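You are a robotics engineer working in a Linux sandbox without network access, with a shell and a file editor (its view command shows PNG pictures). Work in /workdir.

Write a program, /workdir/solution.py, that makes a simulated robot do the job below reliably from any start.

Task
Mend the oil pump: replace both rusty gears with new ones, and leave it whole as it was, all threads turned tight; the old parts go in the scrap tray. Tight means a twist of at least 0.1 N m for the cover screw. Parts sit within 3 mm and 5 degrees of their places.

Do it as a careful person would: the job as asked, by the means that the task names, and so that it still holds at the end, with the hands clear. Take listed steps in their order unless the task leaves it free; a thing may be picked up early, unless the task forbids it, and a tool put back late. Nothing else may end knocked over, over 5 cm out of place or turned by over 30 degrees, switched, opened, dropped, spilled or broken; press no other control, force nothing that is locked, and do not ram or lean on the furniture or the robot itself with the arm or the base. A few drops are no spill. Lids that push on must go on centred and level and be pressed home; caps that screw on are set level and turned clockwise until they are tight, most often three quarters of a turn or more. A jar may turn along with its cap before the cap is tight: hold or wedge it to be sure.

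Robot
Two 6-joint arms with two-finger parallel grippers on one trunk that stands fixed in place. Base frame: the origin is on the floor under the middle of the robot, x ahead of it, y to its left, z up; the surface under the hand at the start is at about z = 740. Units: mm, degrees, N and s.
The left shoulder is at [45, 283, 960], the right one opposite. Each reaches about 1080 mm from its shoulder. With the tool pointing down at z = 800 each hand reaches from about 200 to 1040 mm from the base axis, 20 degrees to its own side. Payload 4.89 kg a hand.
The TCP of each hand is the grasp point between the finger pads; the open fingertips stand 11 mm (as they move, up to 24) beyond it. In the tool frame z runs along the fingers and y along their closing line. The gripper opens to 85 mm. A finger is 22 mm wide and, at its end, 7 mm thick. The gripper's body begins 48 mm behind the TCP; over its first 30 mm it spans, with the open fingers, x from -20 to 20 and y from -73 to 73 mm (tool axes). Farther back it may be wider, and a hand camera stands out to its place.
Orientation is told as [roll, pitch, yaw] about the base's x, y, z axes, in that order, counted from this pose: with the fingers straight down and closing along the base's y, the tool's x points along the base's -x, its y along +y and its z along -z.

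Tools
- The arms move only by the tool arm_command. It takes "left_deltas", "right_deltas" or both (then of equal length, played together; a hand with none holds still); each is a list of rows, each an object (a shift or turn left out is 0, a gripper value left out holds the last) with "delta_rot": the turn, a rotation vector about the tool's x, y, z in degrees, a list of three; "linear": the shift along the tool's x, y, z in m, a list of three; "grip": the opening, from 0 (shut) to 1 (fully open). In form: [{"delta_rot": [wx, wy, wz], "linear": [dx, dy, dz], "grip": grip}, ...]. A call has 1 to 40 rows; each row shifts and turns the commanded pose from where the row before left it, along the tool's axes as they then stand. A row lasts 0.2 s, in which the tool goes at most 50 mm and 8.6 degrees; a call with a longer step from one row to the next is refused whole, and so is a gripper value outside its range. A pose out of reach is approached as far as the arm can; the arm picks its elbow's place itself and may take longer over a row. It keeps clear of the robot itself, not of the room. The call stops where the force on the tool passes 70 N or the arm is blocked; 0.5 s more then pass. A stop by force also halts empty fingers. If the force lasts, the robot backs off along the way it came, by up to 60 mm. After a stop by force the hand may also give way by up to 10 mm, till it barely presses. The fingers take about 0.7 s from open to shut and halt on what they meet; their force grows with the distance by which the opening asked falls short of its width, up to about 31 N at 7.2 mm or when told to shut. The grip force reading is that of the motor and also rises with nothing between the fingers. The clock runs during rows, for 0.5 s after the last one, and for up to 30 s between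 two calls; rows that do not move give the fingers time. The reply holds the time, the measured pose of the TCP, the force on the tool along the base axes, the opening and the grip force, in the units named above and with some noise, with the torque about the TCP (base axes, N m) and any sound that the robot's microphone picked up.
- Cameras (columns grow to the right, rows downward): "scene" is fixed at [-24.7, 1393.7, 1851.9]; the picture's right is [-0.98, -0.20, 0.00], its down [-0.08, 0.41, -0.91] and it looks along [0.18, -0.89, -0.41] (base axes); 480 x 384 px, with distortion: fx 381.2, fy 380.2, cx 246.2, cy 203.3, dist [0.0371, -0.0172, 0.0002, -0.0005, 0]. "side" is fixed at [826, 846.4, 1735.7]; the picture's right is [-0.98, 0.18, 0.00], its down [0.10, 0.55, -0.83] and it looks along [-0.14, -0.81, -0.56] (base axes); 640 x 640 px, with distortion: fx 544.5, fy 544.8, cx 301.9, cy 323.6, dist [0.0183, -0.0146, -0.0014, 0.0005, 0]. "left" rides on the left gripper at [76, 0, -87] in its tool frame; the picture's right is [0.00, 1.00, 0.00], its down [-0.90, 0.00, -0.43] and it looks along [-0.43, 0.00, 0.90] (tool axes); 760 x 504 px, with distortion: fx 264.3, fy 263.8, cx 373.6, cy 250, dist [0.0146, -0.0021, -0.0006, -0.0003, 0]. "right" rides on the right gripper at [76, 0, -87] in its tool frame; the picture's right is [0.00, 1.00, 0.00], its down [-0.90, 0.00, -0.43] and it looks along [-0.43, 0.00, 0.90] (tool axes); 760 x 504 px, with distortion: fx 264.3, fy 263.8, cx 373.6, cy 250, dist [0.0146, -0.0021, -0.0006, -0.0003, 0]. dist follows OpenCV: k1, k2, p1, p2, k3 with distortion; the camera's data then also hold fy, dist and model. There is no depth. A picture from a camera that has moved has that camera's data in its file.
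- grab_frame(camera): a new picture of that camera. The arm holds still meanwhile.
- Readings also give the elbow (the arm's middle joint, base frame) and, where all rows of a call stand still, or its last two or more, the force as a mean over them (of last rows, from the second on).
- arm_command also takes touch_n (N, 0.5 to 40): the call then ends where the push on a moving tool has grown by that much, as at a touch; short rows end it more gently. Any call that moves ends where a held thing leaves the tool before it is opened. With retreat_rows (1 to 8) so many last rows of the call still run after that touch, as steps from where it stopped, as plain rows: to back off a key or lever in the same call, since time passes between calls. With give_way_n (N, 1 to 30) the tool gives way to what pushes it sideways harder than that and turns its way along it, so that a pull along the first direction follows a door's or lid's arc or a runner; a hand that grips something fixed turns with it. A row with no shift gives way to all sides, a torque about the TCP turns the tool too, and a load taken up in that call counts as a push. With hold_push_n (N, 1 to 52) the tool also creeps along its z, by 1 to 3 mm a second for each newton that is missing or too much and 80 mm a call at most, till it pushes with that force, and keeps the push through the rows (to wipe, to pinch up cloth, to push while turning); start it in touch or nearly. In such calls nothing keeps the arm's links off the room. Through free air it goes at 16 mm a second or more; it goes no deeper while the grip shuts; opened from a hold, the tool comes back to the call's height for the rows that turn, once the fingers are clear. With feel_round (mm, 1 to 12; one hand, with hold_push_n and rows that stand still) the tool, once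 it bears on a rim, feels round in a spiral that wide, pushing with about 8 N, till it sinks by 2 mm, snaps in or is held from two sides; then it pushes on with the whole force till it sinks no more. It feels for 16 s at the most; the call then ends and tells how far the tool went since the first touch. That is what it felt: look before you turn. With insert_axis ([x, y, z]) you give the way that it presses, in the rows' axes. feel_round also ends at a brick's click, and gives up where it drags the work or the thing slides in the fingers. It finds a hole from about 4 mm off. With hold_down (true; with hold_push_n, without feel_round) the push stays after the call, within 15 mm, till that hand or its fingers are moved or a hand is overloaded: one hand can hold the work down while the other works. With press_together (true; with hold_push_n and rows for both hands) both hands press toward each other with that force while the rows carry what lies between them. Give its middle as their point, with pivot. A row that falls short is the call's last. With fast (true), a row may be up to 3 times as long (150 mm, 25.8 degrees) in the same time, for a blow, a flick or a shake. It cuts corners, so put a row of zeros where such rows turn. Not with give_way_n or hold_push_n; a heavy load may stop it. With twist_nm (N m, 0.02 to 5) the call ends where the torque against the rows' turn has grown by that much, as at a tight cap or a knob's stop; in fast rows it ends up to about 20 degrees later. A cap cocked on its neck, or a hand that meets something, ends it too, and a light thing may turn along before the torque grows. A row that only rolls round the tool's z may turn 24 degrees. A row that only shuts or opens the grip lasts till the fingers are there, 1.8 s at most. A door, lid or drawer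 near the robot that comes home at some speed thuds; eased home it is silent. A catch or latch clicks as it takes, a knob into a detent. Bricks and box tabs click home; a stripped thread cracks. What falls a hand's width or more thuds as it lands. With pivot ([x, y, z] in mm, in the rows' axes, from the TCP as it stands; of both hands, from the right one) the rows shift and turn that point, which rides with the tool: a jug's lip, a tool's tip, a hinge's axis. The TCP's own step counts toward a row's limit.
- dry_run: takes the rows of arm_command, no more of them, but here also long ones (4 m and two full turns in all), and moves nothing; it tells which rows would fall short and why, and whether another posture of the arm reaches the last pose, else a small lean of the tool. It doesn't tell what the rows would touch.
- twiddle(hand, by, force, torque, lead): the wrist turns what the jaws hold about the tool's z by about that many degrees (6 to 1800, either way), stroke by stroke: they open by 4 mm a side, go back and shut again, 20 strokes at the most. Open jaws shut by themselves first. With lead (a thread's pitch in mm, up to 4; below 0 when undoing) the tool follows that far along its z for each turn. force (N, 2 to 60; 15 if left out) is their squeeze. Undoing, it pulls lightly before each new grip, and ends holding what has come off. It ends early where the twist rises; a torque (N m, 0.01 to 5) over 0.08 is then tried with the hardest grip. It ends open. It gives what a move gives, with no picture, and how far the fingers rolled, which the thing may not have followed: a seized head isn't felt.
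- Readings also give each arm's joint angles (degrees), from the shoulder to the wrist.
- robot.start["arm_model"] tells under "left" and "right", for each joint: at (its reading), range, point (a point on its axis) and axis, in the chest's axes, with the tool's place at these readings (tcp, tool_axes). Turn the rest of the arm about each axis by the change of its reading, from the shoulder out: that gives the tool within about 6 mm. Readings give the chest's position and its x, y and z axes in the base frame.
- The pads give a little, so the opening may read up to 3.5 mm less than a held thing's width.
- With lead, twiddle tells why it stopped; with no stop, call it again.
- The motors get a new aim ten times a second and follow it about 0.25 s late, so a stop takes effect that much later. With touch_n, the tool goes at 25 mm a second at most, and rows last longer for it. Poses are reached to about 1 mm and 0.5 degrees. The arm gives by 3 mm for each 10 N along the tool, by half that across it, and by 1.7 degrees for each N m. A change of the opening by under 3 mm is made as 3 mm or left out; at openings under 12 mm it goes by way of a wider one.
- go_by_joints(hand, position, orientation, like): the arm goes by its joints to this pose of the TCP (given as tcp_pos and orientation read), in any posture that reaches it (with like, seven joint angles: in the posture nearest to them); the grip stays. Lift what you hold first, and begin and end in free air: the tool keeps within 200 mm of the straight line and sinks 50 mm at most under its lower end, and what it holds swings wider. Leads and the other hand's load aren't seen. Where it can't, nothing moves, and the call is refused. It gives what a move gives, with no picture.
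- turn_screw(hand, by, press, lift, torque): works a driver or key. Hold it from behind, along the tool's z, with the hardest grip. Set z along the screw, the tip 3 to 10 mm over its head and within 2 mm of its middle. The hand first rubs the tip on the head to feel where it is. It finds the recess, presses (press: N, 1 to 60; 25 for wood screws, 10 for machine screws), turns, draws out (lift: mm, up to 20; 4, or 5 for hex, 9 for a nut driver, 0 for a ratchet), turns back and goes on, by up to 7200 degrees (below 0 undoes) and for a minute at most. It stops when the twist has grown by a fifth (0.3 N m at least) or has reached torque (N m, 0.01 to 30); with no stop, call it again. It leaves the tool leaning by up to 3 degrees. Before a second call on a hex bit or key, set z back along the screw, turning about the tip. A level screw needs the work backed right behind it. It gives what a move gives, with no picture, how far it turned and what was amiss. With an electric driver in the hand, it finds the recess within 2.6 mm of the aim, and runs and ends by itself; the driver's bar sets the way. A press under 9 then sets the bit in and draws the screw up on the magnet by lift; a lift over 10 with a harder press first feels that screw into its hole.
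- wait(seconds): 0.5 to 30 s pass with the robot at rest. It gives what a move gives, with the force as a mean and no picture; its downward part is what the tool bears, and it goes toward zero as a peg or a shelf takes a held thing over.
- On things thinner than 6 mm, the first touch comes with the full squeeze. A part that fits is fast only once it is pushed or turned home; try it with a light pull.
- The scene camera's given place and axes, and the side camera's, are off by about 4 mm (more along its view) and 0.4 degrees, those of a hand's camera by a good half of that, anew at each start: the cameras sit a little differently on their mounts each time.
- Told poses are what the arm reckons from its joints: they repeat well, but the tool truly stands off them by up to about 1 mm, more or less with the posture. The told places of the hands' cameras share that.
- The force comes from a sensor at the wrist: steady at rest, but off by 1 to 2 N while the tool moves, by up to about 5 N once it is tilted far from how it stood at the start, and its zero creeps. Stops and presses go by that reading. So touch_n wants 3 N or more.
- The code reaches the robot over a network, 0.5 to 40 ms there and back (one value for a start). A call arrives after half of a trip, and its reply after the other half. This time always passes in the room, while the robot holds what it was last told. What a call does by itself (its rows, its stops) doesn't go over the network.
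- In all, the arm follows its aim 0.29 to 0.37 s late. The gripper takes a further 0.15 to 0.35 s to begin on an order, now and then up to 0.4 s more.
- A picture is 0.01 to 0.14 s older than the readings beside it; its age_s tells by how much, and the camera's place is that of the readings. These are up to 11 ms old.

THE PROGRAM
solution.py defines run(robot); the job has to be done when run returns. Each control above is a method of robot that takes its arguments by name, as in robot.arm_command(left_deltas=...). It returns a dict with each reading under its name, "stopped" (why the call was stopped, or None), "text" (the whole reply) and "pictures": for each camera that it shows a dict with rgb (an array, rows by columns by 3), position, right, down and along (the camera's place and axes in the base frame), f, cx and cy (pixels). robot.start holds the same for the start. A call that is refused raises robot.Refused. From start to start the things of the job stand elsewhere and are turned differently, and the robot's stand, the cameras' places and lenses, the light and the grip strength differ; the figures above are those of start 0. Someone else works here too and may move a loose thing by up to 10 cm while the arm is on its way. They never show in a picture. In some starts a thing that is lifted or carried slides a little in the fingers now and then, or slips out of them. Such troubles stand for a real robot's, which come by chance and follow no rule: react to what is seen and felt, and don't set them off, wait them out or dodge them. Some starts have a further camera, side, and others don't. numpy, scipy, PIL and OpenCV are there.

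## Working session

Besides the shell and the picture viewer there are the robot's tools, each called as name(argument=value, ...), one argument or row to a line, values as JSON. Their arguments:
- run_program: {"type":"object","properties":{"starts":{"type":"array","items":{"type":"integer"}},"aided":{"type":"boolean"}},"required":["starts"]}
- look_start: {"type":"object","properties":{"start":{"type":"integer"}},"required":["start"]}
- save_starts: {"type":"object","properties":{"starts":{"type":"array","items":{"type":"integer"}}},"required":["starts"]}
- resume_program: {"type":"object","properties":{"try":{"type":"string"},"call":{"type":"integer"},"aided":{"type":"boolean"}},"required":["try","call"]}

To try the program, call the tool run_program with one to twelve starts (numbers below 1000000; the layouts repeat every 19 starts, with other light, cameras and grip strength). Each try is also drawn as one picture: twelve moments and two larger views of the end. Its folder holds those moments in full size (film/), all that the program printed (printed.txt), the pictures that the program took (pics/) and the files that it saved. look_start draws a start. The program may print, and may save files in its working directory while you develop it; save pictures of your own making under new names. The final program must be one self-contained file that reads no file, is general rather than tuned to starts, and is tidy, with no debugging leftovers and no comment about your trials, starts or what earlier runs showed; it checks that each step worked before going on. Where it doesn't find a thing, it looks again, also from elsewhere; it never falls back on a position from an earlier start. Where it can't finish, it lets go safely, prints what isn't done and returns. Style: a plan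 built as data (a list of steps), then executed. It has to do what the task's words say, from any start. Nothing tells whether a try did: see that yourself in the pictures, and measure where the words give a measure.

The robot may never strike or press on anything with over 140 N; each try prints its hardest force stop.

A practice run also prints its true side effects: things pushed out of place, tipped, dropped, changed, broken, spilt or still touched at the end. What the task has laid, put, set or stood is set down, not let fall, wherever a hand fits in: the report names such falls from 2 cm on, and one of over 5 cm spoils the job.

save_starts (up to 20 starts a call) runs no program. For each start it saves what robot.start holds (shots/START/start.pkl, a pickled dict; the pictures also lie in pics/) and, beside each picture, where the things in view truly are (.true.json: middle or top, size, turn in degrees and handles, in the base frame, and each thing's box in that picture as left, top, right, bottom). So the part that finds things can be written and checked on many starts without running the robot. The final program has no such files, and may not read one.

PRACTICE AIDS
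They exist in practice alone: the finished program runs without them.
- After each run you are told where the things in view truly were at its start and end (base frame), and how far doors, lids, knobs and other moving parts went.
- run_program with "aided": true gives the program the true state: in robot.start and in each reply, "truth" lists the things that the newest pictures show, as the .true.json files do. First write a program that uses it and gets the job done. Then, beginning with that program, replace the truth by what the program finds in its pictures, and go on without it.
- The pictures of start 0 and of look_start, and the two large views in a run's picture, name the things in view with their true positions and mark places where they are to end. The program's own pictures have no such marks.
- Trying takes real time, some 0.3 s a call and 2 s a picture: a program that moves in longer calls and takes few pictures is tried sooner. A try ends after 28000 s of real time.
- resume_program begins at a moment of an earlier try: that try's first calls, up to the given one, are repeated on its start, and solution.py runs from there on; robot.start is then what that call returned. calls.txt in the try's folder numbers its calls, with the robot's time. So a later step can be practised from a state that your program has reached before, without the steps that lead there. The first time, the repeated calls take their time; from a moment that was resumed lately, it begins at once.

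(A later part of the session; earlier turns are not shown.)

View /workdir/runs/020_start44/film.png

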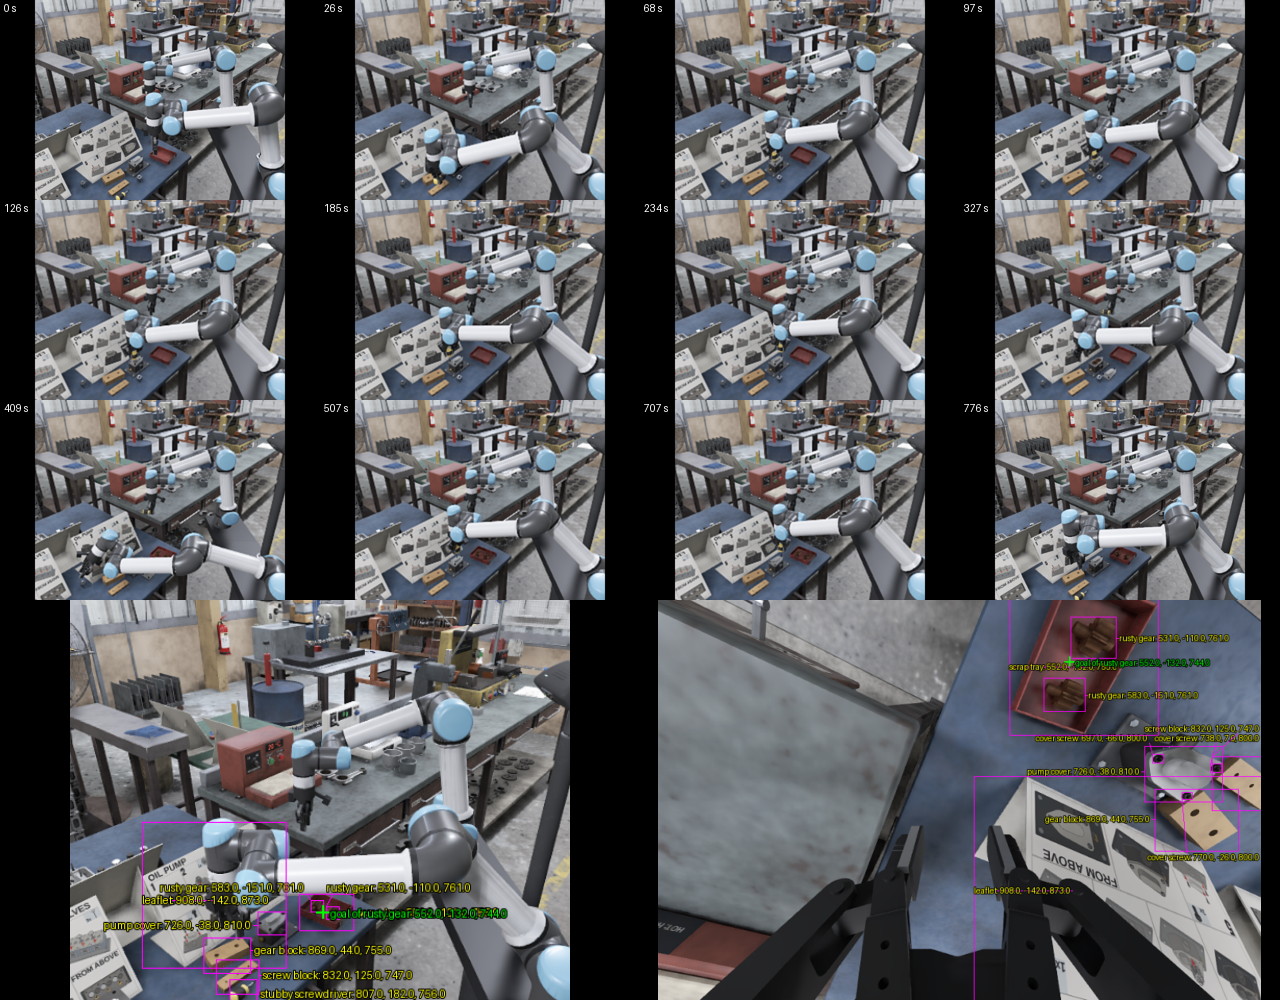

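```bash
cd /workdir && wc -l src/*.py dev/*.py && cat src/a_core.py
```

```text
  228 src/a_core.py
  325 src/b_vision.py
  528 src/c_job.py
   56 dev/base.py
   17 dev/build.py
   15 dev/e1.py
   40 dev/e10.py
   30 dev/e11.py
   21 dev/e12.py
   48 dev/e13.py
   68 dev/e14.py
   16 dev/e15.py
   26 dev/e2.py
   17 dev/e3.py
   32 dev/e4.py
   23 dev/e5.py
    7 dev/e6.py
    8 dev/e7.py
   25 dev/e8.py
   32 dev/e9.py
   14 dev/h.py
   61 dev/hook.py
   38 dev/kin.py
   23 dev/lib.py
   34 dev/log.py
   18 dev/mont.py
   43 dev/s1.py
   11 dev/show.py
   24 dev/vis.py
 1828 total
"""Mend the oil pump: cover off, rusty gears to the scrap tray, new gears in, cover on, screws tight.

The left hand does the work. The right hand turns the screwdriver round for it and
holds it in between. The loosened screws stay in their holes in the cover.
Units are mm, degrees, N and N m; places are in the base frame unless said otherwise.
"""
import cv2
import numpy as np
from scipy import ndimage
from scipy.optimize import least_squares
from scipy.spatial.transform import Rotation

# ------------------------------------------------------------------ geometry

UP = np.array([0., 0., 1.])
ORIGIN = np.zeros(3)
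TOOL_DOWN = np.diag([-1., 1., -1.])
CLEAR = 892.    # with the TCP this high, the hand and its load pass over the parts


class Trouble(Exception):
    """A step that did not work."""


def heading(angle):
    return np.array([np.cos(np.radians(angle)), np.sin(np.radians(angle)), 0.])


def bearing(vector):
    return np.degrees(np.arctan2(vector[1], vector[0]))


def wrap(angle, period=360.):
    return (angle + period / 2) % period - period / 2


def unit(vector):
    return vector / max(np.linalg.norm(vector), 1e-9)


def at(point, z):
    return np.array([point[0], point[1], z], float)


def apart(a, b):
    """Distance seen from above."""
    return np.hypot(a[0] - b[0], a[1] - b[1])


def turn(rotvec):
    return Rotation.from_rotvec(np.asarray(rotvec, float), degrees=True).as_matrix()


def attitude(yaw, lean=(0., 0., 0.)):
    """Tool axes: fingers down, turned by yaw, then tipped by the level rotation vector lean."""
    return turn(lean) @ turn(yaw * UP) @ TOOL_DOWN


def yaw_and_lean(axes):
    pivot = np.cross(-UP, axes[:, 2])
    lean = unit(pivot) * np.degrees(np.arctan2(np.linalg.norm(pivot), -axes[2, 2]))
    return bearing(-turn(-lean) @ axes[:, 0]), lean


def axes_from(z, x):
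    return np.column_stack([x, np.cross(z, x), z])


# ---------------------------------------------------------------------- arms

class Arms:
    """Both arms and the newest readings."""

    def __init__(self, robot):
        self.robot, self.reading = robot, robot.start
        self.left, self.right = Arm(self, "left"), Arm(self, "right")


class Arm:
    STEP, TURN, ROLL, ROWS = 45., 8.3, 23.9, 40          # per row, and rows per call
    GIVE = np.array([.15, .15, .3])                      # mm per N along the tool's axes
    WRIST, LINK, OFFSET, SPAN = 242., 100., 134., 807.   # the arm's build, and its easy stretch
    FINGER, PAD = 23.5, 11.                              # the fingers' end beyond the TCP; half their width

    def __init__(self, arms, hand):
        self.arms, self.hand = arms, hand
        self.zero, self.zero_twist = np.zeros(3), np.zeros(3)
        self.side = 1. if hand == "left" else -1.
        start = arms.robot.start
        self.shoulder = np.add(start["arm_model"][hand]["point"][0], start["chest position"])

    def read(self, name):
        return np.array(self.arms.reading[f"{self.hand}_{name}"], float)

    @property
    def place(self):
        return self.read("tcp_pos")

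    @property
    def axes(self):
        return Rotation.from_euler("xyz", self.read("orientation"), degrees=True).as_matrix() @ TOOL_DOWN

    @property
    def width(self):
        return float(self.read("width"))

    @property
    def force(self):
        return self.read("ft_force") - self.zero

    @property
    def twist(self):
        """How hard the hand turns something clockwise."""
        return -(self.read("ft_torque") - self.zero_twist) @ self.axes[:, 2]

    def tare(self):
        self.zero, self.zero_twist = self.read("ft_force"), self.read("ft_torque")

    def point(self, offset):
        """Where a point that rides with the tool is now."""
        return self.place + self.axes @ offset

    def plane(self, place, axes):
        """The wrist, from the shoulder, and the heading of the arm's upright plane."""
        wrist = place - self.WRIST * axes[:, 2] - self.shoulder
        aside = np.degrees(np.arcsin(min(1., self.OFFSET / np.hypot(*wrist[:2]))))
        return wrist, bearing(wrist) + self.side * aside

    def reaches(self, place, axes, span=SPAN):
        wrist, angle = self.plane(place, axes)
        forearm_end = wrist - self.LINK * unit(np.cross(axes[:, 2], heading(angle + 90)))
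        return np.hypot(forearm_end @ heading(angle), forearm_end[2]) <= span

    def lean_to_reach(self, point, offset, yaw, span=SPAN):
        """Tool axes, as upright as can be, that bring a point of the tool to a place."""
        across = heading(bearing(point - self.shoulder) - 90)
        for angle in np.arange(0., 60., .5):
            axes = attitude(yaw, angle * across)
            if self.reaches(point - axes @ offset, axes, span):
                return axes
        raise Trouble("a thing is out of reach")

    def grasp(self, point, yaw, tilt=0.):
        """A TCP pose with the pads on both sides of point and their lower corners at its height.
        The hand tilts about its closing line by tilt, or by more if it takes that to get there."""
        way = 1. if tilt or heading(yaw) @ (point - self.shoulder) < 0 else -1.
        for angle in np.arange(tilt, 51., 2.5):
            axes = attitude(yaw) @ turn([0., way * angle, 0.])
            corner = point + way * np.interp(angle, [0., 30.], [self.PAD, 3.]) * heading(yaw)
            place = corner - axes @ [-way * self.PAD, 0., self.FINGER]
            if self.reaches(place, axes) and self.reaches(at(place, CLEAR), axes):
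                return place, axes
        raise Trouble("a thing is out of reach")

    def rows(self, waypoints, offset, loaded):
        """Rows through waypoints (place, axes[, pace]) of a tool point; None is a pause."""
        place, axes = self.place, self.axes
        if loaded:
            place = place - axes @ (self.GIVE * (axes.T @ self.force))
        yaw, lean = yaw_and_lean(axes)
        joints = self.read("joint angles")
        yaw += 360. * np.round((self.side * (joints[6] - joints[0]) - yaw) / 360.)
        rows = []

        def only_rolls(goal, goal_lean):
            return np.linalg.norm(goal_lean - lean) < 1e-6 and np.linalg.norm(goal - place - axes @ offset) < 3.

        def segment(goal, goal_yaw, goal_lean, pace):
            nonlocal place, axes, yaw, lean
            start, rolls = place + axes @ offset, only_rolls(goal, goal_lean)
            swing = np.hypot(goal_yaw - yaw, np.linalg.norm(goal_lean - lean))
            way = np.linalg.norm(goal - start) + np.radians(swing) * np.linalg.norm(offset[:2] if rolls else offset)
            limits = (1.3, self.ROLL) if rolls and swing > self.TURN else (self.STEP, self.TURN)
            count = int(np.ceil(max(way / limits[0] / pace, swing / limits[1] / pace, 1.)))
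            for share in np.arange(1, count + 1) / count:
                new_axes = attitude(yaw + share * (goal_yaw - yaw), lean + share * (goal_lean - lean))
                new_place = start + share * (goal - start) - new_axes @ offset
                spin = Rotation.from_matrix(axes.T @ new_axes).as_rotvec(degrees=True)
                rows.append({"linear": (axes.T @ (new_place - place) / 1000.).tolist(),
                             "delta_rot": np.round(spin, 5).tolist()})
                place, axes = new_place, new_axes
            yaw, lean = goal_yaw, goal_lean

        for waypoint in waypoints:
            if waypoint is None:
                rows.append({})
                continue
            goal, goal_axes = np.asarray(waypoint[0], float), waypoint[1]
            goal_yaw, goal_lean = yaw_and_lean(goal_axes)
            middle = self.plane(goal - goal_axes @ offset, goal_axes)[1]
            goal_yaw = middle + wrap(goal_yaw - middle)
            if abs(goal_yaw - yaw) > 50. and not only_rolls(goal, goal_lean):
                middle = self.plane(place, axes)[1]
                segment(place + axes @ offset, np.clip(goal_yaw, middle - 160., middle + 160.), lean, 1.)
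            segment(goal, goal_yaw, goal_lean, waypoint[2] if len(waypoint) > 2 else 1.)
        return rows

    def send(self, rows, **options):
        for first in range(0, len(rows), self.ROWS):
            self.arms.reading = self.arms.robot.arm_command(
                **{f"{self.hand}_deltas": rows[first:first + self.ROWS]}, **options)
            if self.arms.reading["stopped"]:
                break
        return self.arms.reading["stopped"]

    def push(self, *waypoints, offset=ORIGIN, opening=None, loaded=False, **options):
        """Go through the waypoints; gives the reason if the robot stopped on the way."""
        rows = self.rows(waypoints, offset, loaded)
        if opening is not None:
            rows[0]["grip"] = opening / 85.
        return self.send(rows, **options)

    def move(self, *waypoints, **options):
        """Go through waypoints where nothing should be in the way."""
        stopped = self.push(*waypoints, **options)
        if stopped:
            raise Trouble(f"the {self.hand} hand was stopped: {stopped}")

    def settle(self, point, axes, offset=ORIGIN, within=.4):
        """Take out what the last move left over."""
        for _ in range(2):
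            if np.linalg.norm(self.point(offset) - point) <= within:
                break
            self.move((point, axes), offset=offset)

    def grip(self, opening):
        self.send([{"grip": opening / 85.}])
        return self.width
```

```bash
cd /workdir && cat src/b_vision.py
```

```text
# --------------------------------------------------------------------- parts
# Shapes are given in each part's own frame. The pump's x axis points at its single screw.

TABLE = 740.
PUMP_FACE, COVER_PLATE, COVER_RIDGE = 798., 8., 24.
SCREWS = np.array([[-40., -23., 0.], [-40., 23., 0.], [40., 0., 0.]])
SCREW_TOP, THREAD = 810., 6.
BORES = np.array([[-19.2, 0., 0.], [11.4, 0., 0.]])
GEAR_FACE, GEAR_TEETH, GEAR_STUB, GEAR_PITCH = 42., 21., 14., 36.
DRIVER_AXIS, DRIVER_GRIP, DRIVER_TIP = 17., -26., 48.
DRIVER_SAG, DRIVER_DROOP = 3.5, turn([0., 6., 0.])      # its handle tapers, so it lies tip down
TRAY_RIM, TRAY_FLOOR, TRAY_SIZE = 30., 4., (110., 150.)


def place_of(pose, local):
    """Base-frame place of points given in the frame of a part with pose (place, angle)."""
    return pose[0] + np.asarray(local, float) @ turn(pose[1] * UP).T


def outline_of(polygon, step=1.):
    """Evenly spread points and outward normals of an anticlockwise polygon."""
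    closed = np.vstack([polygon, polygon[:1]])
    length = np.r_[0., np.cumsum(np.linalg.norm(np.diff(closed, axis=0), axis=1))]
    marks = np.arange(0., length[-1], step)
    points = np.column_stack([np.interp(marks, length, closed[:, i]) for i in (0, 1)] + [0. * marks])
    normals = np.cross(np.roll(points, -1, 0) - np.roll(points, 1, 0), UP)
    return points, normals / np.linalg.norm(normals, axis=1, keepdims=True)


def cover_shape():
    discs = [(-40., -23., 9.), (-40., 23., 9.), (40., 0., 9.), (11.4, 0., 26.5)]
    rim = [[x, y] + r * heading(a)[:2] for x, y, r in discs for a in range(0, 360, 6)]
    return cv2.convexHull(np.float32(rim))[:, 0].astype(float)


def gear_shape():
    flank = [(11.3, 12.), (13., 10.8), (15., 8.3), (16.8, 4.9), (18., 1.7)]
    tooth = [(r, -a) for r, a in flank] + flank[::-1]
    return np.array([r * heading(a + GEAR_PITCH * k)[:2] for k in range(10) for r, a in tooth])


COVER_SHAPE, GEAR_SHAPE = cover_shape(), gear_shape()
COVER_OUTLINE, GEAR_OUTLINE = outline_of(COVER_SHAPE), outline_of(GEAR_SHAPE, .6)


def depth_in(shape, x, y):
    """How far points lie inside a convex polygon; below zero outside."""
    edges = np.roll(shape, -1, 0) - shape
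    edges /= np.linalg.norm(edges, axis=1, keepdims=True)
    return np.min([e[0] * (y - p[1]) - e[1] * (x - p[0]) for p, e in zip(shape, edges)], axis=0)


def mean_over(region):
    return region / region.sum()


# -------------------------------------------------------------------- vision

class View:
    """A picture of the left hand's camera, with the camera's corrected place."""

    def __init__(self, picture, tool_place, tool_axes, opening, mount, white):
        self.picture, self.tool, self.opening = picture, (tool_place, tool_axes), opening
        self.correct(mount)
        self.balance(white)

    def correct(self, mount):
        told = np.column_stack([self.picture[k] for k in ("right", "down", "along")])
        self.place, self.axes = self.picture["position"] + told @ mount[:3], told @ turn(mount[3:])

    def balance(self, white):
        """Colour maps, with the cover's colour as white."""
        self.rgb = cv2.GaussianBlur(np.float32(self.picture["rgb"]), (0, 0), .5)
        self.grey = self.rgb.mean(2) / white.mean()
        self.steel = self.rgb[..., 0] / white[0]
        r, g, b = np.moveaxis(np.log(cv2.GaussianBlur(self.rgb, (0, 0), .7) / np.float32(white) + .04), 2, 0)
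        self.blue = np.clip((b - r - .05) / .1, 0, 1)
        self.red = np.clip((r - g - .22) / .1, 0, 1)
        self.yellow = np.clip((g - b - 1.2 * abs(r - g) - .08) / .12, 0, 1)
        self.black = (1 - self.blue) * np.clip((.2 - r + b) / .1, 0, 1) * np.clip((.7 - self.grey) / .15, 0, 1)

    def pixel(self, points):
        camera = self.picture
        seen = (points - self.place) @ self.axes
        depth = np.maximum(seen[..., 2], 1.)
        x, y = seen[..., 0] / depth, seen[..., 1] / depth
        k1, k2, p1, p2, k3 = camera.get("dist", np.zeros(5))
        square = x * x + y * y
        near = np.minimum(square, 4.)
        gain = 1 + near * (k1 + near * (k2 + near * k3))
        return np.stack([camera["f"] * (x * gain + 2 * p1 * x * y + p2 * (near + 2 * x * x)) + camera["cx"],
                         camera.get("fy", camera["f"]) * (y * gain + 2 * p2 * x * y + p1 * (near + 2 * y * y))
                         + camera["cy"]], -1)

    def shows(self, points):
        """Whether points are in the picture and not behind the hand's own gripper."""
        pixel = self.pixel(points)
        clear = np.all((pixel > 1) & (pixel < np.subtract(self.grey.shape[::-1], 2)), -1)
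        eye, goal = (self.place - self.tool[0]) @ self.tool[1], (points - self.tool[0]) @ self.tool[1]
        for x in (12., 0., -12.):
            share = (eye[0] - x) / np.maximum(eye[0] - goal[..., 0], 1e-3)
            y, z = (eye[i] + share * (goal[..., i] - eye[i]) for i in (1, 2))
            beside = abs(y) - self.opening / 2
            finger = (z < 25.) & (beside > -1.5) & (beside < 16. + 1.1 * (25. - z))
            clear &= ~((share < 1.) & (finger | (z < -34.)))
        return clear

    def sample(self, image, points):
        pixel = np.float32(self.pixel(points))
        return cv2.remap(image, pixel[..., 0], pixel[..., 1], cv2.INTER_LINEAR, borderMode=cv2.BORDER_REPLICATE)


def level_grid(centre, radius, step):
    """A square of points on the level plane through centre."""
    marks = step * np.arange(-int(radius / step), int(radius / step) + 1)
    x, y = np.meshgrid(marks, marks)
    return centre + np.stack([x, y, 0. * x], -1)


def correlate(image, kernel):
    return cv2.filter2D(np.float32(image), -1, np.float32(kernel), borderType=cv2.BORDER_CONSTANT)


def search(view, scorer, size, centre, radius, angles, step):
    """The best (score, pose) of a part near centre. scorer(sample) gives a function that
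    scores every place of the grid, given the part's own coordinates round it."""
    grid = level_grid(centre, radius + size, step)
    shown = view.shows(grid)
    score_at = scorer(lambda image: view.sample(image, grid) * shown)
    around, best = level_grid(ORIGIN, size, step), (-np.inf, None)
    near = np.linalg.norm(grid - centre, axis=-1) <= radius
    for angle in angles:
        own = around @ turn(angle * UP)
        scores = np.where(near, score_at(own[..., 0], own[..., 1]), -np.inf)
        index = np.unravel_index(scores.argmax(), scores.shape)
        if scores[index] > best[0]:
            best = (scores[index], (grid[index], angle))
    return best


def find(view, scorer, size, centre, radius):
    """A coarse search at all angles, then a fine one."""
    score, pose = search(view, scorer, size, centre, radius, np.arange(-180., 180., 8.), 2.)
    return search(view, scorer, size, pose[0], 5., pose[1] + np.arange(-7., 7.5), .6)


def find_pump(view, centre, radius):
    """The shut pump: a bright cover with three black screw heads, on darker ground."""
    def scorer(sample):
        grey, shown = sample(view.grey), sample(np.ones_like(view.grey))

        def score(x, y):
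            depth = depth_in(COVER_SHAPE, x, y)
            to_screw = [np.hypot(x - s[0], y - s[1]) for s in SCREWS]
            plate = correlate(grey, mean_over((depth > 2.) & (np.min(to_screw, 0) > 7.)))
            heads = np.max([correlate(grey, mean_over(d < 4.)) for d in to_screw], 0)
            band = mean_over((depth < -2.) & (depth > -10.))
            whole = correlate(shown, band) > .9
            return whole * (plate - np.maximum(heads, .8 * correlate(grey, band))) / (plate + .3)
        return score
    return find(view, scorer, 66., centre, radius)


def find_cover(view, centre, radius):
    """The cover as it lies on the bench."""
    def scorer(sample):
        bright = sample(np.clip((view.grey - .45) / .25, 0, 1) * (1 - view.blue))
        blue = sample(view.blue)

        def score(x, y):
            depth = depth_in(COVER_SHAPE, x, y)
            to_screw = np.min([np.hypot(x - s[0], y - s[1]) for s in SCREWS], 0)
            return (correlate(bright, mean_over((depth > 0.) & (to_screw > 9.)) - .3 * mean_over(to_screw < 4.))
                    * correlate(blue, mean_over((depth < 0.) & (depth > -10.))))
        return score
    return find(view, scorer, 66., centre, radius)


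def find_driver(view, centre, radius):
    """The lying screwdriver: yellow cap, black handle, yellow collar. Its x axis points at the tip."""
    def scorer(sample):
        yellow, black = sample(view.yellow), sample(view.black)

        def score(x, y):
            half = np.interp(x, [-51., -48., -43., -24., -9., 5.], [0., 11., 17., 17., 13., 13.], left=-1, right=-1)
            body = abs(y) < half
            cap, collar, handle = body & (x < -43.), body & (x > -9.), body & (x >= -43.) & (x <= -9.)
            around = ~body & (x > -58.) & (x < 12.) & (abs(y) < 24.)
            shaft = (x > 5.) & (x < DRIVER_TIP) & (abs(y) < 2.5)
            in_yellow = .15 * mean_over(cap) + .45 * mean_over(collar) - .4 * mean_over(handle) - .4 * mean_over(around)
            in_black = .3 * mean_over(handle) + .1 * mean_over(shaft) - .2 * mean_over(around & ~shaft)
            return correlate(yellow, in_yellow) + correlate(black, in_black)
        return score
    return find(view, scorer, 62., centre, radius)


def find_tray(view, centre, radius):
    def scorer(sample):
        red = sample(view.red)

        def score(x, y):
            depth = np.minimum(TRAY_SIZE[0] / 2 - abs(x), TRAY_SIZE[1] / 2 - abs(y))
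            return correlate(red, mean_over((depth > 0.) & (depth < 20.)) - mean_over((depth < 0.) & (depth > -12.)))
        return score
    return find(view, scorer, 108., centre, radius)


def find_tip(view, point, radius):
    """The screwdriver's dark tip near point, seen against the bright cover."""
    def scorer(sample):
        grey = sample(view.grey)
        dark = np.clip((.85 - grey / np.percentile(grey, 70)) / .22, 0., 1.)

        def score(x, y):
            depth = np.minimum(2.7 - abs(y), (.1 - 1.25 * x - abs(y)) / 1.6)
            rim = (depth < 0.) & (depth > -2.) & (x > -5.)
            return correlate(dark, mean_over((depth > 0.) & (x > -5.)) - .5 * mean_over(rim & (abs(y) > 2.7))
                             - .5 * mean_over(rim & (abs(y) <= 2.7)))
        return score
    score, pose = search(view, scorer, 6., point, radius, [bearing(view.tool[1][:, 0])], .15)
    return score, pose[0]


def star_map(view, grid, step):
    """For each place of the grid, how much it looks like a ten-toothed wheel; the angle gives the teeth."""
    shown = view.shows(grid)
    image = view.sample(view.steel, grid)
    around = level_grid(ORIGIN, 19., step)
    radius, angle = np.hypot(around[..., 0], around[..., 1]), np.arctan2(around[..., 1], around[..., 0])
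    ring = mean_over(np.clip(3.5 - abs(radius - 14.5), 0., 1.5))
    wave = correlate(image, ring * np.cos(10 * angle)) + 1j * correlate(image, ring * np.sin(10 * angle))
    spread = correlate(image ** 2, ring) - correlate(image, ring) ** 2
    return wave * np.sqrt(2 / (np.maximum(spread, 0.) + .002)) * (correlate(shown, ring) > .8)


def find_gears(views, centre, radius, step=1.):
    """(score, pose) of the gears that stand with their faces at centre's height, the best first."""
    grid = level_grid(centre, radius + 20., step)
    waves = np.array([star_map(view, grid, step) for view in views])
    wave = np.take_along_axis(waves, abs(waves).argmax(0)[None], 0)[0]
    scores = abs(wave) * (np.linalg.norm(grid - centre, axis=-1) <= radius)
    peaks = np.argwhere((scores == ndimage.maximum_filter(scores, int(30 / step))) & (scores > .3))
    found = [(scores[i, j], (grid[i, j], np.degrees(np.angle(wave[i, j])) / 10)) for i, j in peaks]
    return sorted(found, key=lambda gear: -gear[0])


def find_new_gear(view, centre, radius, pump):
    for score, pose in find_gears([view], centre, radius):
        rust = view.sample(view.red, level_grid(pose[0], 8., 2.)).mean()
        if apart(pose[0], pump[0]) > 55. and rust < .3:
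            return score, pose
    return 0., None


def free_ground(view, grid, step, size, angle):
    """For each place of the grid, whether a box of this size lies wholly on the bare blue bench."""
    own = level_grid(ORIGIN, np.hypot(*size) / 2, step) @ turn(angle * UP)
    box = (abs(own[..., 0]) <= size[0] / 2) & (abs(own[..., 1]) <= size[1] / 2)
    return correlate((view.sample(view.blue, grid) > .3) & view.shows(grid), mean_over(box)) > .995


def fit_outline(view, image, outline, pose, reaches=(2.5, 1.5, 1.), usable=None):
    """Pull a bright part's level outline on to the picture's edges; gives the pose and the share that fits."""
    place, angle = np.array(pose[0]), pose[1]
    for reach in reaches:
        points, normals = place_of((place, angle), outline[0]), outline[1] @ turn(angle * UP).T
        marks = np.arange(-reach - .6, reach + .61, .1)
        across = points[:, None] + marks[:, None] * normals[:, None]
        fall = -ndimage.gaussian_filter1d(view.sample(image, across), 3., axis=1, order=1)[:, 6:-6]
        found, strength = marks[6:-6][fall.argmax(1)], fall.max(1)
        keep = view.shows(across[:, ::6]).all(1) & (True if usable is None else usable(points))
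        if keep.sum() < 20:
            return pose, 0.
        weight = np.clip(strength / max(np.median(strength[keep]), 1e-4), 0., 1.) * keep
        arm = points - place
        system = np.column_stack([normals[:, :2], np.cross(arm, normals)[:, 2]])
        change = np.zeros(3)
        for scale in (reach, reach / 2, .4, .3, .3):
            trust = weight / (1 + ((found - system @ change) / scale) ** 2)
            change = np.linalg.lstsq(system * trust[:, None], found * trust, rcond=None)[0]
        place, angle = place + at(change, 0.), angle + np.degrees(change[2])
    return (place, angle), np.mean((abs(found - system @ change) < .5)[keep] & (weight[keep] > .25))


def dark_spot(view, point, radius, reach):
    """The middle of a round dark spot near point, on point's level plane, or None."""
    step = .25
    grid = level_grid(point, reach + radius + 4., step)
    grey = view.sample(view.grey, grid)
    around = np.linalg.norm(level_grid(ORIGIN, radius + 3., step), axis=-1)
    contrast = correlate(grey, mean_over((around > radius + .5) & (around < radius + 3.)) - mean_over(around < radius))
    contrast[np.linalg.norm(grid - point, axis=-1) > reach] = -1.
    middle = grid[np.unravel_index(contrast.argmax(), contrast.shape)]
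    for _ in range(3):
        distance = np.linalg.norm(grid - middle, axis=-1)
        dark, light = np.median(grey[distance < radius]), np.median(grey[abs(distance - radius - 2.) < 1.])
        if dark > .6 * light or not view.shows(grid[distance < radius + 2.]).all():
            return None
        weight = np.clip(.5 + 3. * ((dark + light) / 2 - grey) / (light - dark), 0., 1.) * (distance < radius + 2.)
        middle = np.tensordot(mean_over(weight), grid, 2)
    return middle


def calibrate(views, pump):
    """From pictures of the three screw heads, all round: the camera's error on its mount,
    the pump's pose and the scatter left, in pixels."""
    mount, height = np.zeros(6), SCREW_TOP - 2.5
    unknown = np.r_[mount, pump[0][:2], height, pump[1]]
    for reach in (7., 2.):
        heads = place_of((unknown[6:9], unknown[9]), SCREWS)
        spots = [(view, i, dark_spot(view, heads[i], 5.3, reach)) for view in views for i in range(3)]
        spots = [(view, i, view.pixel(spot)) for view, i, spot in spots if spot is not None]
        if len(spots) < 2 * len(views):
            return np.zeros(6), pump, np.inf

        def misses(guess):
            for view in views:
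                view.correct(guess[:6])
            heads = place_of((guess[6:9], guess[9]), SCREWS)
            return np.r_[np.ravel([view.pixel(heads[i]) - pixel for view, i, pixel in spots]) / .4,
                         guess[:6] / [2., 2., 4., .4, .4, .4], (guess[8] - height) / .5]
        unknown = least_squares(misses, unknown, loss="soft_l1", f_scale=1.5).x
        scatter = .4 * np.sqrt(np.mean(misses(unknown)[:-7] ** 2))
    return unknown[:6], (at(unknown[6:8], PUMP_FACE), unknown[9]), scatter
```

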